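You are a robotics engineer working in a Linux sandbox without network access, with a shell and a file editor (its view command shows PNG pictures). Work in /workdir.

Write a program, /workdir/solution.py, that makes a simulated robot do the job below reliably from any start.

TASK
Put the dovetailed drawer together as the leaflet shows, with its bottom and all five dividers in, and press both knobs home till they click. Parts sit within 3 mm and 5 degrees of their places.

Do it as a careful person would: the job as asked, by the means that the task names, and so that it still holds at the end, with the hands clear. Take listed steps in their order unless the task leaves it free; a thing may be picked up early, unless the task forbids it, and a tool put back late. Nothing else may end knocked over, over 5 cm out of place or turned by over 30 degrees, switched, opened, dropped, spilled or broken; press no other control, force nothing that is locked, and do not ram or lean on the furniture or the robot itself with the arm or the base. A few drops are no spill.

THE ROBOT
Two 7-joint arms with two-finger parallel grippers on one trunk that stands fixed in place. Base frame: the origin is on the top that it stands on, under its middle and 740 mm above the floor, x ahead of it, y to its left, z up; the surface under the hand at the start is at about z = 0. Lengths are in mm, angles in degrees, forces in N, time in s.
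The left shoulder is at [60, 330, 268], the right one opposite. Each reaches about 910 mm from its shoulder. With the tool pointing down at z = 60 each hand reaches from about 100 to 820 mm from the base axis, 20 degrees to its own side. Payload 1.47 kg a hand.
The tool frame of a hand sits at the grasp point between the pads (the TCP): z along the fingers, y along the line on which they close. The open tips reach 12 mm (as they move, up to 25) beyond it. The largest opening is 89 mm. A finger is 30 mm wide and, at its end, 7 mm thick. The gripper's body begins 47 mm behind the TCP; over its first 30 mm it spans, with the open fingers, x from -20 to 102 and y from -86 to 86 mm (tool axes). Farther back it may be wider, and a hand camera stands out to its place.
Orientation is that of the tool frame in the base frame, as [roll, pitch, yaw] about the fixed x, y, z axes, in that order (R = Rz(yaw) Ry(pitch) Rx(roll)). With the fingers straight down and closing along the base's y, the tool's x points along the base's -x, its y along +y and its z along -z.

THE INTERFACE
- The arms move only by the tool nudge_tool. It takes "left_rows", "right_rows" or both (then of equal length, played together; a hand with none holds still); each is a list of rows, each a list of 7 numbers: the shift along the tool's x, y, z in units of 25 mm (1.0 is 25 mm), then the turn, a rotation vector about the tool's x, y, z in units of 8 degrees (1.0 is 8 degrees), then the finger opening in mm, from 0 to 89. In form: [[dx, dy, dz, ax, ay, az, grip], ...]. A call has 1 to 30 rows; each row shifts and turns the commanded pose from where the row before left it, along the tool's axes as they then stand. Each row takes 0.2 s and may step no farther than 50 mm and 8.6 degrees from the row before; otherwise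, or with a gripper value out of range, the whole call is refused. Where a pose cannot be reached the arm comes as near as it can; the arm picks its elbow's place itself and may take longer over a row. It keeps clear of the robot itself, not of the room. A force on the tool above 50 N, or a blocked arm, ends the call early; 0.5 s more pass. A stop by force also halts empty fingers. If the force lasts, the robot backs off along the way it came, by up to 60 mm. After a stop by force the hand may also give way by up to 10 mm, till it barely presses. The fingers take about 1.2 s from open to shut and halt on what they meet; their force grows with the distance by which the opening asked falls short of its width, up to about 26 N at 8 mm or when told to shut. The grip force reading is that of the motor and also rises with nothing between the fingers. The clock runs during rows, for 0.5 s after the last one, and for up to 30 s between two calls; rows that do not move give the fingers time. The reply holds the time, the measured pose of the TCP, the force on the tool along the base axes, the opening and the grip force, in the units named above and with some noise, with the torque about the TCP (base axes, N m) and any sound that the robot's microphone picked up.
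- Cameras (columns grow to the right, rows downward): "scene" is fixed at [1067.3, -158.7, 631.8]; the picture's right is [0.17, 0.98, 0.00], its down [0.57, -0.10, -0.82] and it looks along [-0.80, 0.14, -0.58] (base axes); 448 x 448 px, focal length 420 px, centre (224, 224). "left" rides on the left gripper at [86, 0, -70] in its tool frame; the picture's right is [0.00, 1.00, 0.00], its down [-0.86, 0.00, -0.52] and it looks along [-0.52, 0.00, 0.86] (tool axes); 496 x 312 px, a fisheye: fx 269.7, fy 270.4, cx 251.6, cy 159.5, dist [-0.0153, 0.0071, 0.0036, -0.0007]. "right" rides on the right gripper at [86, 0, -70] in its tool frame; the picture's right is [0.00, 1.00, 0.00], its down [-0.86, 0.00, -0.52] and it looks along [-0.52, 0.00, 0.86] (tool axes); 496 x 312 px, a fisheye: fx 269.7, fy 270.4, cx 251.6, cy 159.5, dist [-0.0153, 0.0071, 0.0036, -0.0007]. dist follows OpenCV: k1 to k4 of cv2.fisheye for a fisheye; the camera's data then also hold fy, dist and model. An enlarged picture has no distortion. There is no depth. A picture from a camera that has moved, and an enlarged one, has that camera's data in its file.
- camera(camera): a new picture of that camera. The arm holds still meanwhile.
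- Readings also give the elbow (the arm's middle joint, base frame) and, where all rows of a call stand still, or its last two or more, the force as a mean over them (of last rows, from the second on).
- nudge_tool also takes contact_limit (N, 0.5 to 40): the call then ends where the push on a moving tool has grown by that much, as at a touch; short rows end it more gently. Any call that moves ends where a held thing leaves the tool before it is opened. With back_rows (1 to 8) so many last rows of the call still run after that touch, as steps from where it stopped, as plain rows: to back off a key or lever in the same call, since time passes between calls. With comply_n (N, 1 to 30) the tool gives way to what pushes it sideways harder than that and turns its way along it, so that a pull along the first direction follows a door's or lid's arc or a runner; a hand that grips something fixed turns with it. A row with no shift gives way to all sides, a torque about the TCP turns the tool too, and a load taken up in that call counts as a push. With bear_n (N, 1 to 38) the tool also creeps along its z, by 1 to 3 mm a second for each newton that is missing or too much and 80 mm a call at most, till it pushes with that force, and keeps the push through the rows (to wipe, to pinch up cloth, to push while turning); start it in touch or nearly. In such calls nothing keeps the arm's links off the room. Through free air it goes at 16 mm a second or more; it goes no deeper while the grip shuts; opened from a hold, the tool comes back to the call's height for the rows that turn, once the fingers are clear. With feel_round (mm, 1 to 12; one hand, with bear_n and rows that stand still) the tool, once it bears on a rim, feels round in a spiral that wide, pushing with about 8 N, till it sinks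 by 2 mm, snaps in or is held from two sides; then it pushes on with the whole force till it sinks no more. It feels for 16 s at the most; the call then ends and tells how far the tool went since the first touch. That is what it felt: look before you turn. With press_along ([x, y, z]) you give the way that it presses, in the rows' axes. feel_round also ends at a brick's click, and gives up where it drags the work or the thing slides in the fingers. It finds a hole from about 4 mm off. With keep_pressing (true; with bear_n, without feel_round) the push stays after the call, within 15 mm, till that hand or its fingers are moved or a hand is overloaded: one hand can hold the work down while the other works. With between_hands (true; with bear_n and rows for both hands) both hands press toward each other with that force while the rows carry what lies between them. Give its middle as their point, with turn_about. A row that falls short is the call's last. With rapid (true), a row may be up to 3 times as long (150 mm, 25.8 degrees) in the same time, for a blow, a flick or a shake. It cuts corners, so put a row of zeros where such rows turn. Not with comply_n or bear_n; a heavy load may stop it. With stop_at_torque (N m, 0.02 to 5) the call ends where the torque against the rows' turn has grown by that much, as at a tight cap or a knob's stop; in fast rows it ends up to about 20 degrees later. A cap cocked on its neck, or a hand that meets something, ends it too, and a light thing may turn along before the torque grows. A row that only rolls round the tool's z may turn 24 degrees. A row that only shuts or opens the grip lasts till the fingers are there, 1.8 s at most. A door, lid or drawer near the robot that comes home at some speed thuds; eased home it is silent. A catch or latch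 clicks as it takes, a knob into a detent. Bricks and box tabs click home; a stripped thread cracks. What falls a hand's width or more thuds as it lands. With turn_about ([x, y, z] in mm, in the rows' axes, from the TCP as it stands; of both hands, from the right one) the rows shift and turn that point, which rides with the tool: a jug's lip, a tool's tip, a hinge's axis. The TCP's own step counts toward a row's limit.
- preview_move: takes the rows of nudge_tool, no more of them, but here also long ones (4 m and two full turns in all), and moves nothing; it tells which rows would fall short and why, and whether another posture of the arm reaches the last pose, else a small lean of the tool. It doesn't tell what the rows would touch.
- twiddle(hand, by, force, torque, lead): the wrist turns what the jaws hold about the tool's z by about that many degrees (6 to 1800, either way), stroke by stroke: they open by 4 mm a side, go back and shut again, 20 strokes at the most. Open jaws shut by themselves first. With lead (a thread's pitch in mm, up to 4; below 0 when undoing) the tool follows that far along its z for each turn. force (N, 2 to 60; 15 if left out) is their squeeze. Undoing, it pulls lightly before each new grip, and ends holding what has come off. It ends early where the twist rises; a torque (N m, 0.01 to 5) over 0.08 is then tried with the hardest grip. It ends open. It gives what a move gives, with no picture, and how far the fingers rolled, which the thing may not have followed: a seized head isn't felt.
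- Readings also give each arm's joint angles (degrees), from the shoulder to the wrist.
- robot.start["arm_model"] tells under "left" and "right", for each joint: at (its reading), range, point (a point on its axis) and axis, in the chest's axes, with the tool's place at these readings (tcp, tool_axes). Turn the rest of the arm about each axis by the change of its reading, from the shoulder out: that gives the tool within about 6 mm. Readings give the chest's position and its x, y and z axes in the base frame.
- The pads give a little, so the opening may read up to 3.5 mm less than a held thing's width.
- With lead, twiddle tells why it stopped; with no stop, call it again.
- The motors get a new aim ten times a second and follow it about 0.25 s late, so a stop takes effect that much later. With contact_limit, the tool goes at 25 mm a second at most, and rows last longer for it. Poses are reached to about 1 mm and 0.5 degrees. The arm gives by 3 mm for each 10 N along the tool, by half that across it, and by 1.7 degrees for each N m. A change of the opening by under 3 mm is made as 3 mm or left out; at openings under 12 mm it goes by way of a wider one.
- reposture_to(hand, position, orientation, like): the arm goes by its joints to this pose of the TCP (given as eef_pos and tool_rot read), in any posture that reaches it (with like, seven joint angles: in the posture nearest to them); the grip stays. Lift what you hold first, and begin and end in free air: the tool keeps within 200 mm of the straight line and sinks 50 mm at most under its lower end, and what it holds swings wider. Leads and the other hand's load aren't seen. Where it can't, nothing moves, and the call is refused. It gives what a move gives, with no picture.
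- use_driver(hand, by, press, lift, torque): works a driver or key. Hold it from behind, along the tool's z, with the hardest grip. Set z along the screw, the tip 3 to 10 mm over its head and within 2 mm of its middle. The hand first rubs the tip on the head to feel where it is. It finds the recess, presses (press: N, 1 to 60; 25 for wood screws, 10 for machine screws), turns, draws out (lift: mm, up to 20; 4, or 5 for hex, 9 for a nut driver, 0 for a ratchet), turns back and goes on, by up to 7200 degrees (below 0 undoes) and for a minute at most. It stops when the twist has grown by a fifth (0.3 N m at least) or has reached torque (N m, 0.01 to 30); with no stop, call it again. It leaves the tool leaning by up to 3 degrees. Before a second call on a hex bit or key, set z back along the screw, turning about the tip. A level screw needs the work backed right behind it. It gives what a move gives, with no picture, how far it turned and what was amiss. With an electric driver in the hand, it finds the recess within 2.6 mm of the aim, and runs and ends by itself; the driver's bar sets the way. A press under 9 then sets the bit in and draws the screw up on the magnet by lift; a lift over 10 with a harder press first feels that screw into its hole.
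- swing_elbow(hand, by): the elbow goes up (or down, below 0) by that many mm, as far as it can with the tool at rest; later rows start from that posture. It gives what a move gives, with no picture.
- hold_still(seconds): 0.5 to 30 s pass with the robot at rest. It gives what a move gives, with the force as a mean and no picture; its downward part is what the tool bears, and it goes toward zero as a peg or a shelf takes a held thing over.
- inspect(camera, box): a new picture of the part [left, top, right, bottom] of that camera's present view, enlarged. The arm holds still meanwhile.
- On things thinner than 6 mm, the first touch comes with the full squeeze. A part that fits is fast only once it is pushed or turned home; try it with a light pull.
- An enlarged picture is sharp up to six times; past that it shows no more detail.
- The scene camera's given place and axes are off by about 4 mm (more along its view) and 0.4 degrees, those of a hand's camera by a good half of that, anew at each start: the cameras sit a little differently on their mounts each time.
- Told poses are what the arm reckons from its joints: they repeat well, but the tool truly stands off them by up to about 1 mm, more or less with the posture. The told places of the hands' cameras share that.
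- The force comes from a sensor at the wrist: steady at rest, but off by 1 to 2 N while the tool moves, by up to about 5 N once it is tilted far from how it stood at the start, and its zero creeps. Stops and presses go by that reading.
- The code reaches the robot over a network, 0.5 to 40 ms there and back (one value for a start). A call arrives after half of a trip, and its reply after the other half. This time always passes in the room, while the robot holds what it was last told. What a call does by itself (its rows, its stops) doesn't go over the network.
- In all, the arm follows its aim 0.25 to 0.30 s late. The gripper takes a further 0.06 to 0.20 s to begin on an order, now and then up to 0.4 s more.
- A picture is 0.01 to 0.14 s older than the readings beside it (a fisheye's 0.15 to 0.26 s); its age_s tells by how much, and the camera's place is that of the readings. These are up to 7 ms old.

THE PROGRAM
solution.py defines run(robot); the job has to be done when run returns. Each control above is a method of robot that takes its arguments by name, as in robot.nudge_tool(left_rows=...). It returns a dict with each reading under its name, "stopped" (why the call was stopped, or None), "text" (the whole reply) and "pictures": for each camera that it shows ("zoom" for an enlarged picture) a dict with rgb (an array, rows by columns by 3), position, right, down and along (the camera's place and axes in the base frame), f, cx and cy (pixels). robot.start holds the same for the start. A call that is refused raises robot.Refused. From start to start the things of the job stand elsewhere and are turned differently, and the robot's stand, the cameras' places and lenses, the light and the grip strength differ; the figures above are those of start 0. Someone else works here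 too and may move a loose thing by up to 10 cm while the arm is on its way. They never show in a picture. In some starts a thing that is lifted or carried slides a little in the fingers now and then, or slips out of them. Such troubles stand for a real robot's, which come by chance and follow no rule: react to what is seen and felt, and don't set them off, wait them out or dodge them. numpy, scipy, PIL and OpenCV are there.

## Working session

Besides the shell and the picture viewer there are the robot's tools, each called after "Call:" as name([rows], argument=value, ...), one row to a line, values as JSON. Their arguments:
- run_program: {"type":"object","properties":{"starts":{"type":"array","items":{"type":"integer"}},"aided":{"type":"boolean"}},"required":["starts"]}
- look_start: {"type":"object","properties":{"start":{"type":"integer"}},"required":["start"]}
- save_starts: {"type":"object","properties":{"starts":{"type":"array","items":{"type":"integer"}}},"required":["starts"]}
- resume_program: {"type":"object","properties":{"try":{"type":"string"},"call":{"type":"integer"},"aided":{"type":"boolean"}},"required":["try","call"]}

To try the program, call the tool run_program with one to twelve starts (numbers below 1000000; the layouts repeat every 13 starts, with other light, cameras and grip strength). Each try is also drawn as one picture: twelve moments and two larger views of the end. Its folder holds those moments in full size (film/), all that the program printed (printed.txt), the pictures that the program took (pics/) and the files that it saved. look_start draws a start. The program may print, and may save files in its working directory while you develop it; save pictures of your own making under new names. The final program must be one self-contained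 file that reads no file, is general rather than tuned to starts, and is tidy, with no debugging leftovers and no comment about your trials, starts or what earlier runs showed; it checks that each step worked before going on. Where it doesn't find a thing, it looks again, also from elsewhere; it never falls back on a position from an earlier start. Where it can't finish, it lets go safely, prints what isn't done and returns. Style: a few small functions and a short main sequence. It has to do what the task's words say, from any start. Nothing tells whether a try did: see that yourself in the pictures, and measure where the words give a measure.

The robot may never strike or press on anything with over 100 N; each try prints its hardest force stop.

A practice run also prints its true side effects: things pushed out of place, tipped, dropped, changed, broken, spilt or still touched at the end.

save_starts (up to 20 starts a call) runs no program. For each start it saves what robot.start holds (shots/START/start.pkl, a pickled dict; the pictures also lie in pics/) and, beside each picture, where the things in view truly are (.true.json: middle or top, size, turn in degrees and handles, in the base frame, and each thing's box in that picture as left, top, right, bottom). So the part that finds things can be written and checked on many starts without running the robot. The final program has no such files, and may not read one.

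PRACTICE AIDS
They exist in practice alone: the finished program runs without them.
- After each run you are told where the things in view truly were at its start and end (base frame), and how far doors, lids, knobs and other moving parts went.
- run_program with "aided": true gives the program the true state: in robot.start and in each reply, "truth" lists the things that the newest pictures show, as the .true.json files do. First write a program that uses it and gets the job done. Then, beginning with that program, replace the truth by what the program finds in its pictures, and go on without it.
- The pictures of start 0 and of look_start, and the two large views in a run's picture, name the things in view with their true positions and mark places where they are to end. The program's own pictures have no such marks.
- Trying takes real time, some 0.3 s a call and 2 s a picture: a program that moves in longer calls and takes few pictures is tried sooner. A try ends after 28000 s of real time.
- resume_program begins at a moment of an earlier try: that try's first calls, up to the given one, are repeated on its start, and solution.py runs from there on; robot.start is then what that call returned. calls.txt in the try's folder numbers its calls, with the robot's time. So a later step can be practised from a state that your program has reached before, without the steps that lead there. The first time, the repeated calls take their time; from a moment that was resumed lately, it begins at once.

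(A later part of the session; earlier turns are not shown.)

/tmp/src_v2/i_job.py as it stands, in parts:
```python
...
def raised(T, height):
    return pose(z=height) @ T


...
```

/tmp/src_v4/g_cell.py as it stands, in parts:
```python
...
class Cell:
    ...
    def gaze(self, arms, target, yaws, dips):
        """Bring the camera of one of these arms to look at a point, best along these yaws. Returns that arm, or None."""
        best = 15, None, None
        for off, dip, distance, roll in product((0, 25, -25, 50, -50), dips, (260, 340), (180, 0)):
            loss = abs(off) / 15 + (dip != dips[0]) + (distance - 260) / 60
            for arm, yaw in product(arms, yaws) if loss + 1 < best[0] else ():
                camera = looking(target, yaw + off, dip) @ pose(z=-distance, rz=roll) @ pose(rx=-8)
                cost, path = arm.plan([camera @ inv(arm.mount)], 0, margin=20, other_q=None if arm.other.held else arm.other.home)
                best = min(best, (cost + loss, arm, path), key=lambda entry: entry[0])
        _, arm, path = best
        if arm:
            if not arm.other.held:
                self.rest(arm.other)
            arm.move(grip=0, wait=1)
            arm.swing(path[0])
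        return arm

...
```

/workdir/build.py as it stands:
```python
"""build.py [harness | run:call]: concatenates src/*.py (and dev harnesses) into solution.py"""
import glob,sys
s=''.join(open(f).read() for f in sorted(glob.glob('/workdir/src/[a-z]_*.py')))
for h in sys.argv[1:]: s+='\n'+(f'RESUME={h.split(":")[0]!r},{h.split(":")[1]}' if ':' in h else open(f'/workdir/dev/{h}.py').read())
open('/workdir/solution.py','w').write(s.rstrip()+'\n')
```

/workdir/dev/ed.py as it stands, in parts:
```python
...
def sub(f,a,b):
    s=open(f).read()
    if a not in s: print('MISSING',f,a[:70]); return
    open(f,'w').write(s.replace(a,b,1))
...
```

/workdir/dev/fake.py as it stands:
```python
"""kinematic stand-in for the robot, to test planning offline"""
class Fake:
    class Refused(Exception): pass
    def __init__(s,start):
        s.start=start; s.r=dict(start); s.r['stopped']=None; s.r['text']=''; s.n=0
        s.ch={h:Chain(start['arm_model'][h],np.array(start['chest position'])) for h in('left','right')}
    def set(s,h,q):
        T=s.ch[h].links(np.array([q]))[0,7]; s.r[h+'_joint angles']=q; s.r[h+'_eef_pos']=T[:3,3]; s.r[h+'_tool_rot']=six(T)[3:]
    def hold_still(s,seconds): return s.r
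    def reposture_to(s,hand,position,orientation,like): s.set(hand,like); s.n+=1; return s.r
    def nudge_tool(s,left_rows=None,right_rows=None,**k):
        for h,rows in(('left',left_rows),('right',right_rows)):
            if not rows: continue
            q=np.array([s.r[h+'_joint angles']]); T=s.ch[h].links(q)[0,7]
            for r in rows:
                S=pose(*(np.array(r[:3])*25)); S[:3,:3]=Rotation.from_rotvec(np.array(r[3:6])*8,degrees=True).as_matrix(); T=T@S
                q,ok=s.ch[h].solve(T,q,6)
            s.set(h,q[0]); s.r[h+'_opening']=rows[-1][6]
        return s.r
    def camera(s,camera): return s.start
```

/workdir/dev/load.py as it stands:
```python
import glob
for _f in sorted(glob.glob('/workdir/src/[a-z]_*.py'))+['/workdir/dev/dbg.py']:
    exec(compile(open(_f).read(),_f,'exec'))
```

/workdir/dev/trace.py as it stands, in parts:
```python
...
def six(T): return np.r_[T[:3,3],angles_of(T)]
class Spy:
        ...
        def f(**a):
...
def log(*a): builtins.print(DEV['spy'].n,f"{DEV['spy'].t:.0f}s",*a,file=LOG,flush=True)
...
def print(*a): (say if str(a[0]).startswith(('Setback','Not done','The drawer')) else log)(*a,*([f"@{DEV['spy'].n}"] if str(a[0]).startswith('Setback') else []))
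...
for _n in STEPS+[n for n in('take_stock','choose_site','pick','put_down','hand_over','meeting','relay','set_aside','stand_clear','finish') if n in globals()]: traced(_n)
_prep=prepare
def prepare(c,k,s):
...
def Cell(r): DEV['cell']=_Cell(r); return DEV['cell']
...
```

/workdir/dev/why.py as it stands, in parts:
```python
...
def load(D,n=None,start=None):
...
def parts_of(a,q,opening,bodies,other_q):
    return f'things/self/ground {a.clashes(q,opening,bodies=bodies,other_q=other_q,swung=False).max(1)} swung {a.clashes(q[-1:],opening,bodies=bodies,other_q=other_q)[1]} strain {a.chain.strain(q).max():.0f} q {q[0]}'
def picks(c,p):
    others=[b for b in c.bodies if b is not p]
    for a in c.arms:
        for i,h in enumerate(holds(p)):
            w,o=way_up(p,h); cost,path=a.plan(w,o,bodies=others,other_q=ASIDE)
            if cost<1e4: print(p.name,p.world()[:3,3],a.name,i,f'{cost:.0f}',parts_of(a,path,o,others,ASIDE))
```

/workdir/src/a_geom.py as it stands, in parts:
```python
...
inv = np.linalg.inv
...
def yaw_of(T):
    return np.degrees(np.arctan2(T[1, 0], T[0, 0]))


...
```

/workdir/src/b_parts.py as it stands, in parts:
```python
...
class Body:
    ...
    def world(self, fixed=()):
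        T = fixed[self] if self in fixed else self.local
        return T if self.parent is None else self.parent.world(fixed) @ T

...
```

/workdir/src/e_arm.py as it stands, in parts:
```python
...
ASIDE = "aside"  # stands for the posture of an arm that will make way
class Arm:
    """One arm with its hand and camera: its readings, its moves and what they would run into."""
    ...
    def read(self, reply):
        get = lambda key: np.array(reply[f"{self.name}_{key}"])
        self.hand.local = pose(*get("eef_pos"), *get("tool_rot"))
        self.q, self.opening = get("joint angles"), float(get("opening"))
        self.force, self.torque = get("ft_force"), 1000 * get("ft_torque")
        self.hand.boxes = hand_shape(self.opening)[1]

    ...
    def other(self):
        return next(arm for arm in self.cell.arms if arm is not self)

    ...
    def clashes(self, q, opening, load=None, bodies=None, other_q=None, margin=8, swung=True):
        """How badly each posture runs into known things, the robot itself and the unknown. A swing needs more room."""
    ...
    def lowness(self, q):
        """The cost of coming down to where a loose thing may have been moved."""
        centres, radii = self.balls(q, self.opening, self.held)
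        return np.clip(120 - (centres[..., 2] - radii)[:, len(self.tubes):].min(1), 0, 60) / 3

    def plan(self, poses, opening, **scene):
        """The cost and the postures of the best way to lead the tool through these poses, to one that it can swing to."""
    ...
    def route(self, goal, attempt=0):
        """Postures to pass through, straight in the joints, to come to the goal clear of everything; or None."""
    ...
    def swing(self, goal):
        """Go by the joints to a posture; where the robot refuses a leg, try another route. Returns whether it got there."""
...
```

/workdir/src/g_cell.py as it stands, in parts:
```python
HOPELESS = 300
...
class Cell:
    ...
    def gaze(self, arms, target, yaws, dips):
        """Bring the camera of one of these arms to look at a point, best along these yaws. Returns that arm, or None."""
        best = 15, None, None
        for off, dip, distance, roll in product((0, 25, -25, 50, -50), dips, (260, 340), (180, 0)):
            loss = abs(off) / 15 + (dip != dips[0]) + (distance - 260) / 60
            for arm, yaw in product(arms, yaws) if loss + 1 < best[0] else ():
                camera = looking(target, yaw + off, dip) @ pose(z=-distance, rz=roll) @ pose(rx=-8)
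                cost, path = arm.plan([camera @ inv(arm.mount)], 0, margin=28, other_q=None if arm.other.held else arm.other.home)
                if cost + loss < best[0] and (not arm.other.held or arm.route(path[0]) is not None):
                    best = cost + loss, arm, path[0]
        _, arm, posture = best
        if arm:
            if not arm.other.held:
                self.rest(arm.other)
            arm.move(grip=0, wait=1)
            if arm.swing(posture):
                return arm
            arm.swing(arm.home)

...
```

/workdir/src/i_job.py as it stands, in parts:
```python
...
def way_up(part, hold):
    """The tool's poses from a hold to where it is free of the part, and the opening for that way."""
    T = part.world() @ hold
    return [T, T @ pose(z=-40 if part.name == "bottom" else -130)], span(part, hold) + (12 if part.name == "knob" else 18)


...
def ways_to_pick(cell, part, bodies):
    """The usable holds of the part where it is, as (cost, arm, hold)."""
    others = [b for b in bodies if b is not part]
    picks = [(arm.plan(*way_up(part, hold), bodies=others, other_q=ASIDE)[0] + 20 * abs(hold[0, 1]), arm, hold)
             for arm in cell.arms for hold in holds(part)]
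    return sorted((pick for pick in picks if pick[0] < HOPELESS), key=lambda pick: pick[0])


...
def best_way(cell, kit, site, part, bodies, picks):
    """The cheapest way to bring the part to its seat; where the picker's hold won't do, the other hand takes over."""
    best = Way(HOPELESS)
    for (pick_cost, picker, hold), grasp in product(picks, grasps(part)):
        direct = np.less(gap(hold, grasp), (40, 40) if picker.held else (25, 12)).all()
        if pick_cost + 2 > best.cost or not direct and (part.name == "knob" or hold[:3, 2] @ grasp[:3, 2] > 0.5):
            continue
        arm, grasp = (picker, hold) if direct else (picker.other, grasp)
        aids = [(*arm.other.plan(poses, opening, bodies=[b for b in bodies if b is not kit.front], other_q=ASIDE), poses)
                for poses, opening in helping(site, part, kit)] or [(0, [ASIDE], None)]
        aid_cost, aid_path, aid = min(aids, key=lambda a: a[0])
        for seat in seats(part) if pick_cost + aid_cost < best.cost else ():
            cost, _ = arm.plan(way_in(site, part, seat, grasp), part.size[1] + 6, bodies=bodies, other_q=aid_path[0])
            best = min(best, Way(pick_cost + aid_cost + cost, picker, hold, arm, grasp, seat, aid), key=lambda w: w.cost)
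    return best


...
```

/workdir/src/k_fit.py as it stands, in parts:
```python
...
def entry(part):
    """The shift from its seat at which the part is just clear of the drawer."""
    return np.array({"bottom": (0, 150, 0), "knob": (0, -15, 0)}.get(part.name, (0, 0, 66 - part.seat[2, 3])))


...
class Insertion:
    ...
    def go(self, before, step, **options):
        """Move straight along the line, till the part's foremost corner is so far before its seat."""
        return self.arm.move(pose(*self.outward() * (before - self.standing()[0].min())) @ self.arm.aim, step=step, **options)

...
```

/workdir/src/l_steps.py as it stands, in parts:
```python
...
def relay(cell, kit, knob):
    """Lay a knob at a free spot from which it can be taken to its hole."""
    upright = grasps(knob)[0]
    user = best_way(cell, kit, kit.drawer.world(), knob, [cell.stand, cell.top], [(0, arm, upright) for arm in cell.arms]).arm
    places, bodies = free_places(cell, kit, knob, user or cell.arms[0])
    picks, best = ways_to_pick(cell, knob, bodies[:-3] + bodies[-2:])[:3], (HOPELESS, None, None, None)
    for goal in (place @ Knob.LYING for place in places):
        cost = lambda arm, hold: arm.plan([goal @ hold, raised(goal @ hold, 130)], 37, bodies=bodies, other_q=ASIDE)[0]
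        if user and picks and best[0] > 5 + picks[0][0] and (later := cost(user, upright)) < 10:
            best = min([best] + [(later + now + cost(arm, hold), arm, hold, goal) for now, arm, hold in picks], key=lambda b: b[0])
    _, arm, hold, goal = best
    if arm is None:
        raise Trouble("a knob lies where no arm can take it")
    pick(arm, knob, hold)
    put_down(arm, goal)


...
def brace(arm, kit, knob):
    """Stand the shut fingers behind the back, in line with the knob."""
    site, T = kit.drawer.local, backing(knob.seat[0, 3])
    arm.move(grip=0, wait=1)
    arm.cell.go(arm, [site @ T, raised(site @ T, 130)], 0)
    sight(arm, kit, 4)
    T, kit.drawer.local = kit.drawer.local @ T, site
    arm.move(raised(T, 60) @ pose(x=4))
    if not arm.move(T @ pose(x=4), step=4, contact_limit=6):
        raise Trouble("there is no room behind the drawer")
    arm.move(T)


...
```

```bash
cd /workdir; python3 - <<'E'
exec(open('dev/ed.py').read())
sub('src/i_job.py','bodies=[b for b in bodies if b is not kit.front], other_q=ASIDE), poses)','bodies=[b for b in bodies if b not in (kit.front, kit.back)], other_q=ASIDE), poses)')
sub('src/l_steps.py','arm.cell.go(arm, [site @ T, raised(site @ T, 130)], 0)','arm.cell.go(arm, [site @ T, raised(site @ T, 130)], 0, without=kit.back)')
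E
for s in 47 48; do grep -B14 Setback /tmp/smoke$s/log.txt | cut -c1-200; done
cat > /tmp/d3.py <<'E'
exec(open('/workdir/dev/why.py').read())
for S in (51,56):
    D=f'/workdir/runs/029_start{S}'
    n=min(int(f.split('_')[-1][:-4]) for f in glob.glob(D+'/state_*.pkl'))
    c,k=load(D,n); picks(c,k.front)
    for p in k.parts: print(p.name,p.world()[:3,3],round(yaw_of(p.world())))
E
python3 /tmp/d3.py
```

```text
975 0s    nudge l n1 limNone pos [462.1 280.9  47. ] rot [-180.    0.   75.] F [0. 0. 0.] M [0.0, 0.0, 0.0] o 0 q [ 12   8  -5 142   1  30  81]  {'heard': ''} ['']
976 0s    nudge l n24 lim24 pos [457.4 263.5  47. ] rot [-180.    0.   75.] F [0. 0. 0.] M [0.0, 0.0, 0.0] o 0 q [ 13   7  -4 143   1  30  84] touch {'heard': 'snap'} ['']
976 0s KNOB 24 True [-4.  0.  0.]
977 0s    nudge l n5 limNone pos [462.1 280.9  47. ] rot [180.   0.  75.] F [0. 0. 0.] M [0.0, 0.0, 0.0] o 0 q [ 12   8  -5 142   1  30  81]  {'heard': ''} ['']
978 0s    nudge l n5 limNone pos [464.7 290.5 157. ] rot [180.   0.  75.] F [0. 0. 0.] M [0.0, 0.0, 0.0] o 0 q [ 11  -7  -5 137  -1  50  81]  {'heard': ''} ['']
979 0s    nudge r n6 limNone pos [403.6  62.6 173. ] rot [-180.   -0. -105.] F [0. 0. 0.] M [0.0, 0.0, 0.0] o 0 q [ 49  13  -1 110   0  57 154]  {'heard': ''} ['']
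979 0s << set_knob knob 
979 0s >> set_knob knob
979 0s >> relay knob
979 0s >> pick left knob
980 0s    nudge l n1 limNone pos [464.7 290.5 157. ] rot [180.   0.  75.] F [0. 0. 0.] M [0.0, 0.0, 0.0] o 37 q [ 11  -7  -5 137  -1  50  81]  {'heard': ''} ['']
981 0s    repos r n0 limNone pos [ 484.1 -124.2  307.4] rot [-179.1    0.3  -76.6] F [0. 0. 0.] M [0.0, 0.0, 0.0] o 0 q [ 26  -2   0 107   0  75 102]  {'heard': ''} ['']
982 0s    repos r n0 limNone pos [ 440.6 -310.5  422.1] rot [-178.4   -1.2  -48.3] F [0. 0. 0.] M [0.0, 0.0, 0.0] o 0 q [  3 -18   0 103   0  92  51]  {'heard': ''} ['']
983 0s    repos r n0 limNone pos [ 302.6 -418.4  505. ] rot [-180.   -3.  -20.] F [0. 0. 0.] M [0.0, 0.0, 0.0] o 0 q [-20 -33   0 100   0 110   0]  {'heard': ''} ['']
983 0s Setback: the left arm finds no clear way. @983
995 0s FIT#83 2 views; knob: moved [ 0.  0. -0.  0.  0.  0.];
995 0s        knob 1.00 
996 0s    nudge l n4 limNone pos [399.   85.4  55.3] rot [ 180.   -45.  -136.1] F [0. 0. 0.] M [0.0, 0.0, 0.0] o 37 q [  10   24    8  122   40   65 -146]  {'heard': ''} ['']
999 0s FIT#84 2 views; knob: moved [ 0.  0. -0.  0.  0.  0.];
999 0s        knob 1.00 
1000 0s    nudge l n1 limNone pos [395.9  82.5  51.1] rot [ 180.   -45.  -136.1] F [0. 0. 0.] M [0.0, 0.0, 0.0] o 37 q [  10   24    8  123   40   64 -146]  {'heard': ''} ['']
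1001 0s    nudge l n11 lim5 pos [380.6  67.8  29.9] rot [ 180.   -45.  -136.1] F [0. 0. 0.] M [0.0, 0.0, 0.0] o 37 q [  12   26    9  125   42   60 -147]  {'heard': ''} ['']
1002 0s    nudge l n1 limNone pos [380.6  67.8  29.9] rot [ 180.   -45.  -136.1] F [0. 0. 0.] M [0.0, 0.0, 0.0] o 37 q [  12   26    9  125   42   60 -147]  {'heard': ''} ['']
1003 0s    nudge l n1 limNone pos [380.6  67.8  29.9] rot [ 180.   -45.  -136.1] F [0. 0. 0.] M [0.0, 0.0, 0.0] o 25 q [  12   26    9  125   42   60 -147]  {'heard': ''} ['']
1004 0s    nudge l n5 limNone pos [393.3  80.   47.5] rot [ 180.   -45.  -136.1] F [0. 0. 0.] M [0.0, 0.0, 0.0] o 25 q [  10   25    8  123   40   63 -146]  {'heard': ''} ['']
1005 0s    nudge l n4 limNone pos [446.9 131.5 121.8] rot [ 180.   -45.  -136.1] F [0. 0. 0.] M [0.0, 0.0, 0.0] o 25 q [   6   21    4  113   34   78 -143]  {'heard': ''} ['']
1005 0s << pick left knob 
1005 0s >> put_down left
1006 0s    repos r n0 limNone pos [ 318.2 -330.   505.1] rot [-180.   -3.    0.] F [0. 0. 0.] M [0.0, 0.0, 0.0] o 0 q [  0 -33   0 100   0 110   0]  {'heard': ''} ['']
1006 0s Setback: the left arm finds no clear way. @1006
front [141. -50.   0.] left 0 120 things/self/ground [118.   0.   1.] swung [0.] strain 2 q [ 98.   4. -20. 146.   2.  31. 164.]
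front [141. -50.   0.] left 1 119 things/self/ground [118.   0.   1.] swung [0.] strain 0 q [ 56.   4.  22. 146.  -3.  31. -12.]
front [141. -50.   0.] right 0 119 things/self/ground [118.   0.   1.] swung [0.] strain 0 q [ 68. -14.   7. 165.   3.  29. -16.]
front [141. -50.   0.] right 1 119 things/self/ground [118.   0.   1.] swung [0.] strain 0 q [ 48. -15.  29. 164.  15.  30. 156.]
front [141. -50.   0.] -92
left side [ 246. -152.    0.] -33
right side [ 317. -271.    0.] 5
back [ 331. -320.    0.] 180
rack [285. 232.   0.] -117
bottom [365. 191. 155.] -117
long divider [333. 208.  12.] -117
long divider [301. 224.  12.] -117
short divider [269. 240.  12.] -117
short divider [237. 257.  12.] -117
short divider [205. 273.  12.] -117
knob [193.  81.  13.] 48
knob [ 412. -395.   13.] 82
front [147. -54.   0.] left 0 37 things/self/ground [36.  0.  1.] swung [0.] strain 0 q [ 63.   4.  14. 145.  -2.  31. 157.]
front [147. -54.   0.] left 1 37 things/self/ground [36.  0.  1.] swung [0.] strain 0 q [ 67.   4.  10. 145.  -2.  31. -24.]
front [147. -54.   0.] right 0 37 things/self/ground [36.  0.  1.] swung [0.] strain 0 q [ 73. -14.  -1. 165.  -0.  29.  -5.]
front [147. -54.   0.] right 1 37 things/self/ground [36.  0.  1.] swung [0.] strain 0 q [ 32. -19.  46. 164.  26.  32. 156.]
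front [147. -54.   0.] -102
left side [ 319. -261.    0.] -2
right side [ 278. -196.    0.] 1
back [ 348. -335.    0.] 174
rack [390. 201.   0.] -71
bottom [475. 230. 155.] -71
long divider [441. 218.  12.] -71
long divider [407. 206.  12.] -71
short divider [373. 195.  12.] -71
short divider [339. 183.  12.] -71
short divider [305. 172.  12.] -71
knob [ 423. -103.   13.] 104
knob [ 208. -135.   13.] -7
```

```bash
cd /workdir; cat > /tmp/d4.py <<'E'
exec(open('/workdir/dev/why.py').read())
S=int(sys.argv[1])
c,k=load(f'/tmp/smoke{S}',start=f'/workdir/runs/029_start{S}')
part=k.knobs[1]; print('drawer',k.drawer.world()[:3,3],yaw_of(k.drawer.world()),'knob',part.world()[:3,3],yaw_of(part.world()))
bodies=[b for b in c.bodies if b is not part]
P=ways_to_pick(c,part,bodies)
for cost,a,h in P[:6]:
    way,op=way_up(part,h)
    cost,path=a.plan(way,op,bodies=bodies,other_q=ASIDE); print(a.name,round(cost),parts_of(a,path,op,bodies,ASIDE))
    print('   homes',[round(a.clashes(path, op, bodies=[], other_q=h)[1].max()) for h in a.other.homes], 'with knob', a.plan(way,op,other_q=ASIDE)[0])
E
python3 /tmp/d4.py 47; python3 /tmp/d4.py 48
```

```text
drawer [397. 222.   0.] 165.0 knob [-152.    2.   13.] 44.69477556565426
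left 13 things/self/ground [ 2.  0. 10.] swung [0.] strain 1 q [ 26. -53.  99. 140.  70.  57. 120.]
   homes [0, 0, 0, 0, 0] with knob 12.575458513781916
right 25 things/self/ground [ 2.  0. 22.] swung [0.] strain 2 q [ 20. -38. 106. 140.  58.  44.  36.]
   homes [0, 0, 0, 0, 0, 0, 0, 0] with knob 25.429471239626945
left 33 things/self/ground [ 1.  0. 31.] swung [0.] strain 1 q [ 24. -49. 101. 139.  66.  53. -58.]
   homes [0, 0, 0, 0, 0] with knob 33.484576379854026
right 50 things/self/ground [ 1.  0. 47.] swung [0.] strain 2 q [  22.  -41.  105.  140.   60.   47. -144.]
   homes [0, 0, 0, 0, 0, 0, 0, 0] with knob 49.51167989853559
left 67 things/self/ground [23.  0. 56.] swung [44.] strain 2 q [ 29. -31. 104. 152. 106.  29.  85.]
   homes [112, 112, 112, 112, 112] with knob 66.8216292772759
left 67 things/self/ground [23.  0. 56.] swung [45.] strain 2 q [ 29. -32. 103. 152. 106.  29. -94.]
   homes [116, 116, 116, 116, 116] with knob 67.0551333979512
drawer [ 337. -142.    0.] 15.000000000000002 knob [377.  64.  13.] -161.14544748465076
left 0 things/self/ground [0. 0. 0.] swung [0.] strain 0 q [  12.   26.    9.  125.   42.   60. -147.]
   homes [0, 0, 0, 0] with knob 0.11399886658927894
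right 1 things/self/ground [1. 0. 0.] swung [0.] strain 0 q [ 68.  25.  -3. 127. -79.  41. 139.]
   homes [0, 0, 0, 0, 0, 0, 0, 0] with knob 0.8027111170695564
left 1 things/self/ground [1. 0. 0.] swung [0.] strain 1 q [  50.    9.   -0.  151. -117.   33.  155.]
   homes [0, 0, 0, 0] with knob 1.1318019118218907
left 22 things/self/ground [22.  0.  0.] swung [0.] strain 0 q [ 48.  10.  -3. 144. -60.  25. 118.]
   homes [0, 0, 0, 0] with knob 22.464561685836617
left 22 things/self/ground [22.  0.  0.] swung [0.] strain 0 q [ 51.  10.  -6. 144. -59.  25. -62.]
   homes [0, 0, 0, 0] with knob 22.46459809416344
right 23 things/self/ground [22.  0.  0.] swung [0.] strain 0 q [ 22.  24.  29. 130. -77.  23. -81.]
   homes [0, 0, 0, 0, 0, 0, 0, 0] with knob 22.694781256153018
```

```bash
cd /workdir; cat > /tmp/d5.py <<'E'
exec(open('/workdir/dev/why.py').read())
S=48
c,k=load(f'/tmp/smoke{S}',start=f'/workdir/runs/029_start{S}')
def pick(a,p,h): globals().update(A=a,H=h)
def put_down(a,g): globals().update(G=g)
part=k.knobs[1]; relay(c,k,part); print(G[:3,3],yaw_of(G))
a=A; way=[G@H,raised(G@H,130)]; bodies=[b for b in c.bodies if b is not part]
cost,path=a.plan(way,37,bodies=bodies,other_q=ASIDE); print(cost,parts_of(a,path,37,bodies,ASIDE))
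print([round(a.clashes(path, 37, bodies=[], other_q=h)[1].max()) for h in a.other.homes],a.other.homes)
for h in a.other.homes:
    a.other.q=h; cost,path=a.plan(way,37,bodies=bodies); print(cost,parts_of(a,path,37,bodies,None))
    a.q=np.array([  6,   21,    4,  113,   34,   78, -143.]); a.opening=25; print(a.route(path[-1]))
E
python3 /tmp/d5.py
```

```text
[ 100. -120.   13.] 105.00000000000001
0.07286162935075267 things/self/ground [0. 0. 0.] swung [0.] strain 0 q [  60.   48.   20.   87.    6.   87. -153.]
[493, 239, 493, 239] [[-20. -33.   0. 100.   0. 110.   0.]
 [  0. -33.   0. 100.   0. 110.   0.]
 [-20. -12.   0.  35.   0.  50.   0.]
 [  0. -12.   0.  35.   0.  50.   0.]]
52.032620453079666 things/self/ground [ 0. 52.  0.] swung [0.] strain 0 q [  60.   48.   20.   87.    6.   87. -153.]
[[   6.   21.    4.  113.   34.   78. -143.]
 [  19.    7.    9.  101.    2.   97. -150.]
 [  54.   46.   19.   61.    3.  118. -158.]]
0.2838565577499199 things/self/ground [0. 0. 0.] swung [0.] strain 0 q [  60.   48.   20.   87.    6.   87. -153.]
[[   6.   21.    4.  113.   34.   78. -143.]
 [  19.    7.    9.  101.    2.   97. -150.]
 [  54.   46.   19.   61.    3.  118. -158.]]
52.038954554583135 things/self/ground [ 0. 52.  0.] swung [0.] strain 0 q [  60.   48.   20.   87.    6.   87. -153.]
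[[   6.   21.    4.  113.   34.   78. -143.]
 [  19.    7.    9.  101.    2.   97. -150.]
 [  54.   46.   19.   61.    3.  118. -158.]]
0.2843919688793042 things/self/ground [0. 0. 0.] swung [0.] strain 0 q [  60.   48.   20.   87.    6.   87. -153.]
[[   6.   21.    4.  113.   34.   78. -143.]
 [  19.    7.    9.  101.    2.   97. -150.]
 [  54.   46.   19.   61.    3.  118. -158.]]
```

```bash
cd /workdir; cat >> /tmp/d5.py <<'E'
a.other.q=a.other.homes[1]; a.other.opening=0
part.local=inv(H); part.parent=a.hand; a.held=part
cost,path=a.plan(way,37); print(cost,parts_of(a,path,37,None,None))
ends=np.array([a.q,path[-1]])
print(a.clashes(np.linspace(*ends,12),25,part,margin=30),a.lowness(np.linspace(*ends,12)))
for k_ in range(3): print(a.route(path[-1],k_))
E
python3 /tmp/d5.py | tail -22
```

```text
 [  54.   46.   19.   61.    3.  118. -158.]]
52.038954554583135 things/self/ground [ 0. 52.  0.] swung [0.] strain 0 q [  60.   48.   20.   87.    6.   87. -153.]
[[   6.   21.    4.  113.   34.   78. -143.]
 [  19.    7.    9.  101.    2.   97. -150.]
 [  54.   46.   19.   61.    3.  118. -158.]]
0.2843919688793042 things/self/ground [0. 0. 0.] swung [0.] strain 0 q [  60.   48.   20.   87.    6.   87. -153.]
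[[   6.   21.    4.  113.   34.   78. -143.]
 [  19.    7.    9.  101.    2.   97. -150.]
 [  54.   46.   19.   61.    3.  118. -158.]]
0.2838565577499199 things/self/ground [0. 0. 0.] swung [0.] strain 0 q [  60.   48.   20.   87.    6.   87. -153.]
[[ 0.  0.  0.  0.  0.  0.  0.  0.  0.  0.  0.  0.]
 [ 0.  0.  0.  0.  0.  0.  0.  0.  0.  0.  0.  0.]
 [ 3.  7. 45. 68. 38. 22.  4.  0.  0.  0.  0.  0.]] [8. 6. 3. 1. 0. 0. 0. 0. 0. 0. 0. 0.]
[[   6.   21.    4.  113.   34.   78. -143.]
 [  19.    7.    9.  101.    2.   97. -150.]
 [  54.   46.   19.   61.    3.  118. -158.]]
[[   6.   21.    4.  113.   34.   78. -143.]
 [   4.   15.   -5.   87.   26.  130. -142.]
 [  54.   46.   19.   61.    3.  118. -158.]]
[[   6.   21.    4.  113.   34.   78. -143.]
 [   4.   11.   20.  116.   35.   85. -158.]
 [  54.   46.   19.   61.    3.  118. -158.]]
```

```bash
cd /workdir; python3 - <<'E'
s=open('dev/trace.py').read()
s=s.replace("_prep=prepare","""_plan,_route=Arm.plan,Arm.route
def route(s,goal,attempt=0):
    t=time.process_time(); r=_route(s,goal,attempt)
    if r is None or len(r)>2: log('ROUTE',s.name,attempt,None if r is None else len(r),s.q.round(),goal.round(),f'{time.process_time()-t:.1f}s',*([s.clashes(np.linspace(s.q,goal,9),s.opening,s.held,margin=30).round().astype(int).tolist()] if r is None else []))
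    return r
Arm.route=route
_go=Cell.go
def go(s,arm,poses,opening,**k):
    try: return _go(s,arm,poses,opening,**k)
    except Trouble:
        B=[b for b in s.bodies if b is not k.get('without')]
        for oq in (ASIDE,None):
            cost,path=arm.plan(poses,opening,bodies=B,other_q=oq); log('GOFAIL',oq,cost,*([] if path is None else [arm.clashes(path,opening,bodies=B,other_q=oq).max(1),path[-1],six(poses[0])]))
        raise
Cell.go=go
_prep=prepare""",1)
open('dev/trace.py','w').write(s)
E
python3 build.py trace
run2(){ (python3 dev/smoke.py $1 > /tmp/s$1.txt 2>&1 &  python3 dev/smoke.py $2 > /tmp/s$2.txt 2>&1; wait; cat /tmp/s$1.txt /tmp/s$2.txt); }
run2 48 47; grep "ROUTE\|GOFAIL" /tmp/smoke4[78]/log.txt | cut -c1-330
```

```text
homes [148. 573.] [ 303. -418.] front:0ll left side:3ll right sid:0ll bottom:1rl back:0rr long divi:0ll long divi:0rr short div:27rr short div:27rr short div:27rr knob:5rr knob:163rr knob:0rr Setback: the left arm finds no clear way. @966
ENDED 966 SystemError('too many setbacks')
calls 966 t 0.0
48 site [ 336.6 -141.8    0.     0.    -0.    15. ] 76s
homes [148. 573.] [ 303. -418.] front:0rr left side:0rr right sid:1ll bottom:3lr back:0ll long divi:0rr long divi:1rr short div:28rr short div:28rr short div:27rr knob:300 knob:0ll knob:3ll knob:39ll knob:3ll Setback: the left arm finds no clear way. @983
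ENDED 983 SystemError('too many setbacks')
calls 983 t 0.0
47 site [396.6 221.8   0.    0.   -0.  165. ] 65s
/tmp/smoke47/log.txt:18 0s ROUTE right 0 3 [  64.   30.    5.   83.   -3.   67. -149.] [60. 40. -3. 67.  2. 73. 73.] 0.2s
/tmp/smoke47/log.txt:55 0s ROUTE right 0 3 [ 67. -16.  -0. 166.  -0.  31.  84.] [ 45.  31.   5.  80.  -3.  69. -25.] 1.6s
/tmp/smoke47/log.txt:61 0s ROUTE left 0 None [-70. -33.   0. 100.   0. 110.   0.] [122. -52. -37. 161. 111. -75. 107.] 1.2s [[0, 0, 0, 0, 0, 0, 0, 0, 0], [0, 0, 0, 0, 0, 0, 1502, 141, 0], [0, 0, 0, 0, 0, 0, 0, 0, 0]]
/tmp/smoke47/log.txt:61 0s ROUTE left 0 3 [-70. -33.   0. 100.   0. 110.   0.] [ 44. -41.  19. 158. -29.  51. -93.] 0.6s
/tmp/smoke47/log.txt:62 0s ROUTE left 0 3 [-70. -33.   0. 100.   0. 110.   0.] [ 44. -41.  19. 158. -29.  51. -93.] 0.4s
/tmp/smoke47/log.txt:174 0s ROUTE left 0 3 [ 22. -40.  11. 158.   8.  62. 101.] [138. -73. -20. 167. -19.  85.   5.] 0.2s
/tmp/smoke47/log.txt:192 0s ROUTE left 0 None [140. -74. -21. 167. -21.  86.   6.] [ 14.  -9. -12. 148.  91.  87.  41.] 1.6s [[12, 6, 0, 0, 42, 937, 9, 0, 0], [157, 678, 90, 0, 0, 531, 1, 0, 0], [4, 240, 52, 9, 7, 308, 0, 0, 0]]
/tmp/smoke47/log.txt:192 0s ROUTE left 1 3 [140. -74. -21. 167. -21.  86.   6.] [ 14.  -9. -12. 148.  91.  87.  41.] 1.7s
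/tmp/smoke47/log.txt:227 0s ROUTE right 0 3 [  2.  -9.   0. 148.  91.  89.  41.] [ 51. -23.  -4. 148.  69.  22.   2.] 0.1s
/tmp/smoke47/log.txt:360 0s ROUTE right 0 3 [-20. -33.   0. 100.   0. 110.   0.] [  88.   30.  -66.  169.  131.  105. -164.] 1.2s
/tmp/smoke47/log.txt:421 0s ROUTE left 0 3 [-70. -12.   0.  35.   0.  50.   0.] [-70. -33.   0. 100.   0. 110.   0.] 0.1s
/tmp/smoke47/log.txt:428 0s ROUTE left 0 3 [-70. -33.   0. 100.   0. 110.   0.] [ -58.   45.   30.  110.   33.   95. -147.] 0.8s
/tmp/smoke47/log.txt:622 0s ROUTE left 0 3 [  0. -33.   0. 100.   0. 110.   0.] [ 22.  23.   0.  78.   3. 101.   8.] 0.1s
/tmp/smoke47/log.txt:623 0s ROUTE left 0 3 [ -0. -33.   0. 100.  -0. 110.   0.] [ 22.  23.   0.  78.   3. 101.   8.] 0.1s
/tmp/smoke47/log.txt:698 0s ROUTE right 0 3 [ 51.  26.   7.  91.  -3.  64. -16.] [ 59.  -5.  23. 129.   2.  56.  28.] 0.1s
/tmp/smoke47/log.txt:715 0s ROUTE right 0 3 [ 58.  -5.  23. 129.   2.  56.  28.] [ 50.  28.   4.  85.  -2.  66. -21.] 0.1s
/tmp/smoke47/log.txt:720 0s ROUTE left 0 None [-70. -33.   0. 100.   0. 110.   0.] [ 72. -46.   4. 161. 143. -52.  81.] 1.7s [[0, 0, 0, 0, 0, 0, 0, 0, 0], [0, 0, 0, 0, 0, 0, 691, 665, 0], [0, 0, 0, 0, 0, 0, 0, 0, 0]]
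/tmp/smoke47/log.txt:816 0s ROUTE left 0 3 [-70. -33.   0. 100.   0. 110.   0.] [ 169.  -62. -103.   56.  -39.  127.   36.] 0.3s
/tmp/smoke47/log.txt:890 0s ROUTE right 0 3 [ 60.  23.   2.  95.  -1.  62. -13.] [-20. -33.   0. 100.   0. 110.   0.] 1.2s
/tmp/smoke47/log.txt:959 0s ROUTE right 0 3 [ 69.  16.  -2. 117. -54.  32. -89.] [ 50.  14.  -0. 109.   0.  57. 154.] 0.1s
/tmp/smoke47/log.txt:983 0s ROUTE left 0 None [ 11.  -7.  -5. 137.  -1.  50.  81.] [ 38. -50.  74. 136.  51.  72. 127.] 1.3s [[0, 0, 0, 0, 0, 45, 9547, 822, 0], [0, 0, 0, 0, 0, 113, 998, 391, 0], [0, 0, 0, 0, 0, 0, 112, 259, 62]]
/tmp/smoke47/log.txt:983 0s ROUTE left 1 None [ 11.  -7.  -5. 137.  -1.  50.  81.] [ 38. -50.  74. 136.  51.  72. 127.] 1.2s [[0, 0, 0, 0, 0, 45, 9547, 822, 0], [0, 0, 0, 0, 0, 113, 998, 391, 0], [0, 0, 0, 0, 0, 0, 112, 259, 62]]
/tmp/smoke47/log.txt:983 0s ROUTE left 2 None [ 11.  -7.  -5. 137.  -1.  50.  81.] [ 38. -50.  74. 136.  51.  72. 127.] 1.3s [[0, 0, 0, 0, 0, 45, 9547, 822, 0], [0, 0, 0, 0, 0, 113, 998, 391, 0], [0, 0, 0, 0, 0, 0, 112, 259, 62]]
/tmp/smoke47/log.txt:983 0s ROUTE left 0 None [ 11.  -7.  -5. 137.  -1.  50.  81.] [ 60. -21.  60. 139.  22.  53. 150.] 1.3s [[0, 0, 0, 0, 0, 1, 4710, 3088, 3], [0, 0, 0, 0, 0, 1, 1483, 910, 0], [0, 0, 0, 0, 0, 0, 139, 432, 60]]
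/tmp/smoke47/log.txt:983 0s ROUTE left 1 None [ 11.  -7.  -5. 137.  -1.  50.  81.] [ 60. -21.  60. 139.  22.  53. 150.] 1.3s [[0, 0, 0, 0, 0, 1, 4710, 3088, 3], [0, 0, 0, 0, 0, 1, 1483, 910, 0], [0, 0, 0, 0, 0, 0, 139, 432, 60]]
/tmp/smoke47/log.txt:983 0s ROUTE left 2 None [ 11.  -7.  -5. 137.  -1.  50.  81.] [ 60. -21.  60. 139.  22.  53. 150.] 1.4s [[0, 0, 0, 0, 0, 1, 4710, 3088, 3], [0, 0, 0, 0, 0, 1, 1483, 910, 0], [0, 0, 0, 0, 0, 0, 139, 432, 60]]
/tmp/smoke47/log.txt:983 0s ROUTE left 0 None [ 11.  -7.  -5. 137.  -1.  50.  81.] [ 38. -50.  74. 136.  51.  72. 127.] 1.3s [[0, 0, 0, 0, 0, 45, 9547, 822, 0], [0, 0, 0, 0, 0, 113, 998, 391, 0], [0, 0, 0, 0, 0, 0, 112, 259, 62]]
/tmp/smoke47/log.txt:983 0s ROUTE left 1 None [ 11.  -7.  -5. 137.  -1.  50.  81.] [ 38. -50.  74. 136.  51.  72. 127.] 1.2s [[0, 0, 0, 0, 0, 45, 9547, 822, 0], [0, 0, 0, 0, 0, 113, 998, 391, 0], [0, 0, 0, 0, 0, 0, 112, 259, 62]]
/tmp/smoke47/log.txt:983 0s ROUTE left 2 None [ 11.  -7.  -5. 137.  -1.  50.  81.] [ 38. -50.  74. 136.  51.  72. 127.] 1.3s [[0, 0, 0, 0, 0, 45, 9547, 822, 0], [0, 0, 0, 0, 0, 113, 998, 391, 0], [0, 0, 0, 0, 0, 0, 112, 259, 62]]
/tmp/smoke47/log.txt:983 0s GOFAIL aside 72.93788667731388 [1.5 5.6 9.7] [ 60.5 -20.7  60.1 139.5  22.4  53.3 149.8] [-149.4    4.2   27.5  180.     0.    44.7]
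/tmp/smoke47/log.txt:983 0s GOFAIL None 72.93788667731388 [1.5 5.6 9.7] [ 60.5 -20.7  60.1 139.5  22.4  53.3 149.8] [-149.4    4.2   27.5  180.     0.    44.7]
/tmp/smoke48/log.txt:53 0s ROUTE right 0 None [-20. -33.   0. 100.   0. 110.   0.] [ 33. -28. 126. 159. -28.  75. 159.] 1.1s [[0, 0, 0, 0, 42, 6628, 2739, 648, 0], [0, 0, 0, 1860, 2753, 1634, 951, 138, 0], [0, 0, 0, 0, 0, 76, 223, 46, 0]]
/tmp/smoke48/log.txt:53 0s ROUTE right 0 None [-20. -33.   0. 100.   0. 110.   0.] [139. -55.  -1. 162. -30.  95. -53.] 0.9s [[0, 0, 0, 0, 0, 0, 1, 0, 0], [0, 0, 0, 62, 2394, 2004, 653, 0, 23], [0, 0, 0, 5, 24, 34, 40, 24, 0]]
/tmp/smoke48/log.txt:53 0s ROUTE right 0 None [-20. -33.   0. 100.   0. 110.   0.] [ 43. -24. 122. 150. -23.  90. 154.] 1.0s [[0, 0, 0, 0, 219, 8026, 1308, 15, 0], [0, 0, 0, 1722, 2724, 1571, 574, 10, 0], [0, 0, 0, 0, 0, 74, 224, 22, 0]]
/tmp/smoke48/log.txt:53 0s ROUTE right 0 None [-20. -33.   0. 100.   0. 110.   0.] [134. -16.  13. 167. -42.  86. 157.] 1.0s [[0, 0, 0, 0, 0, 26, 3200, 2, 0], [0, 0, 0, 958, 3246, 2263, 892, 0, 0], [0, 0, 0, 0, 0, 0, 28, 13, 1]]
/tmp/smoke48/log.txt:53 0s ROUTE right 0 None [-20. -33.   0. 100.   0. 110.   0.] [133. -67. -14. 155. -33.  99. -70.] 1.0s [[0, 0, 0, 0, 0, 0, 0, 0, 0], [0, 0, 0, 0, 519, 1004, 2002, 489, 0], [0, 0, 3, 22, 69, 125, 145, 53, 0]]
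/tmp/smoke48/log.txt:53 0s ROUTE right 0 None [-20. -33.   0. 100.   0. 110.   0.] [148. -18.   9. 157. -34. 100. 154.] 1.0s [[0, 0, 0, 0, 0, 778, 1263, 3, 0], [0, 0, 0, 775, 2750, 1669, 492, 13, 0], [0, 0, 0, 0, 0, 0, 43, 4, 0]]
/tmp/smoke48/log.txt:53 0s ROUTE right 0 3 [-20. -33.   0. 100.   0. 110.   0.] [ 17.  39.  45.  74. -14. 112.  22.] 0.3s
/tmp/smoke48/log.txt:54 0s ROUTE right 0 3 [-20. -33.   0. 100.   0. 110.   0.] [ 17.  39.  45.  74. -14. 112.  22.] 0.3s
/tmp/smoke48/log.txt:97 0s ROUTE right 0 3 [ 17.  39.  45.  74. -14. 112.  22.] [-20. -33.   0. 100.   0. 110.   0.] 0.2s
/tmp/smoke48/log.txt:121 0s ROUTE right 0 None [-20. -33.   0. 100.   0. 110.   0.] [128. -76. -36. 164. -71.  98. -78.] 0.9s [[0, 0, 0, 0, 0, 0, 0, 0, 0], [0, 0, 0, 0, 0, 0, 0, 0, 0], [0, 0, 9, 65, 133, 268, 200, 34, 0]]
/tmp/smoke48/log.txt:121 0s ROUTE right 0 3 [-20. -33.   0. 100.   0. 110.   0.] [ 93.  -6.  32. 173. -69.  84. 168.] 1.0s
/tmp/smoke48/log.txt:122 0s ROUTE right 0 3 [-20. -33.   0. 100.   0. 110.   0.] [ 93.  -6.  32. 173. -69.  84. 168.] 1.0s
/tmp/smoke48/log.txt:166 0s ROUTE left 0 3 [ 49.  12.  -2. 110.   0.  59. -28.] [-70. -33.   0. 100.   0. 110.   0.] 0.4s
/tmp/smoke48/log.txt:169 0s ROUTE right 0 None [ 93.  -6.  32. 173. -69.  84. 168.] [ 54.  37.   0.  70.  -0.  73. 135.] 1.0s [[0, 156, 14229, 7834, 62, 0, 0, 0, 16], [0, 129, 1856, 1509, 119, 1649, 9, 0, 0], [0, 29, 291, 137, 0, 0, 0, 0, 0]]
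/tmp/smoke48/log.txt:169 0s ROUTE right 1 None [ 93.  -6.  32. 173. -69.  84. 168.] [ 54.  37.   0.  70.  -0.  73. 135.] 0.9s [[0, 156, 14229, 7834, 62, 0, 0, 0, 16], [0, 129, 1856, 1509, 119, 1649, 9, 0, 0], [0, 29, 291, 137, 0, 0, 0, 0, 0]]
/tmp/smoke48/log.txt:169 0s ROUTE right 2 4 [ 93.  -6.  32. 173. -69.  84. 168.] [ 54.  37.   0.  70.  -0.  73. 135.] 1.1s
/tmp/smoke48/log.txt:190 0s ROUTE right 0 4 [ 54.  37.   0.  70.  -0.  73. 135.] [  1.  -5.   0. 148.  91.  89.  37.] 1.3s
/tmp/smoke48/log.txt:353 0s ROUTE left 0 3 [-70. -33.   0. 100.   0. 110.   0.] [ 28. -73.  -8. 175.  25.  56. 119.] 0.8s
/tmp/smoke48/log.txt:420 0s ROUTE right 0 3 [-20. -33.   0. 100.   0. 110.   0.] [ -23.   30.   -3.  129.   50.   98. -165.] 1.5s
/tmp/smoke48/log.txt:421 0s ROUTE right 0 3 [-20. -33.   0. 100.   0. 110.   0.] [ -23.   30.   -3.  129.   50.   98. -165.] 1.5s
/tmp/smoke48/log.txt:496 0s ROUTE right 0 3 [ -23.   30.   -3.  129.   50.   98. -165.] [ 63.  32.  -2.  79.   1.  69. -39.] 1.6s
/tmp/smoke48/log.txt:519 0s ROUTE left 0 3 [-70. -33.   0. 100.   0. 110.   0.] [ 28. -61.   5. 171.  40.  48. 114.] 0.4s
/tmp/smoke48/log.txt:520 0s ROUTE left 0 3 [-70. -33.  -0. 100.  -0. 110.  -0.] [ 28. -61.   5. 171.  40.  48. 114.] 0.4s
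/tmp/smoke48/log.txt:593 0s ROUTE left 0 3 [ 28. -61.   5. 171.  40.  48. 114.] [-70. -33.   0. 100.   0. 110.   0.] 0.5s
/tmp/smoke48/log.txt:619 0s ROUTE left 0 None [-70. -33.   0. 100.   0. 110.   0.] [-25. -72. 119. 105. -15.  72. 121.] 1.2s [[0, 0, 0, 0, 87, 4841, 1290, 5, 0], [0, 0, 0, 0, 178, 1801, 3759, 2232, 0], [0, 0, 0, 0, 0, 0, 0, 2, 0]]
/tmp/smoke48/log.txt:619 0s ROUTE left 0 None [-70. -33.   0. 100.   0. 110.   0.] [141.  53. -38.  94. -37.  93. 133.] 1.3s [[0, 0, 0, 0, 0, 0, 0, 6569, 0], [0, 0, 0, 0, 0, 28, 3594, 2040, 0], [0, 0, 0, 0, 0, 0, 0, 17, 0]]
/tmp/smoke48/log.txt:715 0s ROUTE left 0 None [-70. -33.   0. 100.   0. 110.   0.] [141.  57. -39.  96. -34.  87. 135.] 1.6s [[0, 0, 0, 0, 0, 0, 0, 6727, 0], [0, 0, 0, 0, 0, 0, 3254, 1817, 0], [0, 0, 0, 0, 0, 4, 0, 11, 0]]
/tmp/smoke48/log.txt:813 0s ROUTE left 0 None [-45. -33.   0. 100.   0. 110.   0.] [-28. -68. 120. 111. -21.  66. 125.] 1.3s [[0, 0, 0, 0, 60, 4618, 2232, 49, 9], [0, 0, 0, 0, 154, 1386, 1874, 1496, 0], [0, 0, 0, 0, 0, 0, 0, 0, 2]]
/tmp/smoke48/log.txt:813 0s ROUTE left 0 None [-45. -33.   0. 100.   0. 110.   0.] [147.  55. -49. 102. -33.  83. 130.] 1.6s [[0, 0, 0, 0, 0, 0, 0, 7170, 0], [0, 0, 0, 0, 0, 2433, 2713, 1495, 0], [0, 0, 0, 0, 0, 0, 0, 5, 0]]
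/tmp/smoke48/log.txt:907 0s ROUTE left 0 3 [-70. -33.   0. 100.   0. 110.   0.] [13. 33. 46. 93. -1. 67. 80.] 1.1s
/tmp/smoke48/log.txt:907 0s ROUTE left 0 3 [-70. -33.   0. 100.   0. 110.   0.] [ 34.  15.   7. 115.  43.  58.  65.] 0.6s
/tmp/smoke48/log.txt:908 0s ROUTE left 0 3 [-70. -33.  -0. 100.  -0. 110.  -0.] [ 34.  15.   7. 115.  43.  58.  65.] 0.5s
/tmp/smoke48/log.txt:947 0s ROUTE left 0 3 [ 62. -12.  -1. 139.  -0.  53. 166.] [   6.   21.    4.  113.   34.   78. -143.] 0.4s
/tmp/smoke48/log.txt:966 0s GOFAIL aside 145.09676297741797 [  0.  727.    1.7] [  51.8   53.9   41.8   53.6  -24.5  126.5 -168.2] [ 101.3 -125.    29.9 -180.   -45.   105. ]
/tmp/smoke48/log.txt:966 0s GOFAIL None 422.99762697434033 [   0.  1264.6    1.7] [  52.3   53.6   40.6   53.6  -23.8  126.3 -168.6] [ 101.3 -125.    29.9 -180.   -45.   105. ]
```

```bash
cd /workdir; python3 - <<'E'
exec(open('dev/ed.py').read())
sub('src/l_steps.py','''    pick(arm, knob, hold)
    put_down(arm, goal)''','''    pick(arm, knob, hold)
    put_down(arm, goal @ hold @ knob.local)''')
sub('src/g_cell.py','''                if cost + loss < best[0] and (not arm.other.held or arm.route(path[0]) is not None):
                    best = cost + loss, arm, path[0]
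''','''                if cost + loss < best[0] and arm.other.held:
                    way = arm.route(path[0])
                    cost += HOPELESS if way is None else 3 * (len(way) - 2)
                best = min(best, (cost + loss, arm, path), key=lambda entry: entry[0])
''')
sub('src/g_cell.py','_, arm, posture = best','_, arm, path = best')
sub('src/g_cell.py','if arm.swing(posture):\n                return arm','if arm.swing(path[0]):\n                return arm')
E
python3 build.py trace
run2(){ (python3 dev/smoke.py $1 > /tmp/s$1.txt 2>&1 &  python3 dev/smoke.py $2 > /tmp/s$2.txt 2>&1; wait; cat /tmp/s$1.txt /tmp/s$2.txt); }
run2 48 55
```

```text
homes [148. 573.] [ 303. -418.] front:0ll left side:3ll right sid:0ll bottom:1rl back:0rr long divi:0ll long divi:0ll short div:27rr short div:27rr short div:27rr knob:5rr knob:163rr knob:0rr knob:7rr The drawer is together, and both knobs are home.
calls 1036 t 0.0
48 site [ 336.6 -141.8    0.     0.    -0.    15. ] 75s
homes [148. 573.] [ 303. -418.] front:0ll left side:0ll right sid:2ll bottom:2lr back:8rr long divi:0rr long divi:0rr short div:27rr short div:27rr short div:27rr knob:300 knob:1ll knob:4ll knob:7ll Setback: the left arm finds no clear way. @981
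ENDED 981 SystemError('too many setbacks')
calls 981 t 0.0
55 site [ 263.4  -18.2    0.     0.    -0.  -165. ] 77s
```

```bash
cd /workdir; grep -B16 Setback /tmp/smoke55/log.txt | cut -c1-330
```

```text
972 0s    nudge l n1 limNone pos [300.9  27.4  48.3] rot [180.   15.5 105. ] F [0. 0. 0.] M [0.0, 0.0, 0.0] o 37.0 q [-40 -23  97 151  72  28 100]  {'heard': ''} ['']
973 0s    nudge l n10 limNone pos [290.6  65.7  47. ] rot [180.  -0. 105.] F [0. 0. 0.] M [0.0, 0.0, 0.0] o 37.0 q [-38 -34  92 149  54  44 115]  {'heard': ''} ['']
974 0s    nudge l n1 limNone pos [290.6  65.7  47. ] rot [180.  -0. 105.] F [0. 0. 0.] M [0.0, 0.0, 0.0] o 0 q [-38 -34  92 149  54  44 115]  {'heard': ''} ['']
975 0s    nudge l n24 lim24 pos [295.3  48.3  47. ] rot [180.  -0. 105.] F [0. 0. 0.] M [0.0, 0.0, 0.0] o 0 q [-41 -34  96 146  54  44 117] touch {'heard': 'snap'} ['']
975 0s KNOB 24 True [-4.  0. -0.]
976 0s    nudge l n5 limNone pos [290.6  65.7  47. ] rot [180.   0. 105.] F [0. 0. 0.] M [0.0, 0.0, 0.0] o 0 q [-38 -34  92 149  54  44 115]  {'heard': ''} ['']
977 0s    nudge l n5 limNone pos [288.1  75.4 157. ] rot [180.   0. 105.] F [0. 0. 0.] M [0.0, 0.0, 0.0] o 0 q [-19 -43  62 146  42  65 119]  {'heard': ''} ['']
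978 0s    nudge r n6 limNone pos [ 349.1 -152.6  173. ] rot [-180.    0.  -75.] F [0. 0. 0.] M [0.0, 0.0, 0.0] o 0 q [ 34 -22  -2 148  -1  54 107]  {'heard': ''} ['']
978 0s << set_knob knob 
978 0s >> set_knob knob
978 0s >> pick left knob
979 0s    nudge l n1 limNone pos [288.1  75.4 157. ] rot [180.   0. 105.] F [0. 0. 0.] M [0.0, 0.0, 0.0] o 37 q [-19 -43  62 146  42  65 119]  {'heard': ''} ['']
980 0s    repos r n0 limNone pos [ 402.4 -297.4  345.2] rot [-178.8   -0.9  -47.7] F [0. 0. 0.] M [0.0, 0.0, 0.0] o 0 q [  7 -27  -1 124  -1  82  54]  {'heard': ''} ['']
981 0s    repos r n0 limNone pos [ 302.6 -418.3  504.9] rot [180.  -3. -20.] F [0. 0. 0.] M [0.0, 0.0, 0.0] o 0 q [-20 -33   0 100   0 110   0]  {'heard': ''} ['']
981 0s GOFAIL aside 2.2760200149235925 [0.8 0.  0. ] [  12.6   42.8   86.5  116.7  -46.8   68.5 -166.2] [  92.3 -154.1   27.5 -180.     0.    74.6]
981 0s GOFAIL None 346.65574660346067 [   2.7 1129.7    0. ] [ 83.    8.9 -11.  111.4   2.   59.9 145.7] [  92.3 -154.1   27.5 -180.     0.    74.6]
981 0s Setback: the left arm finds no clear way. @981
```

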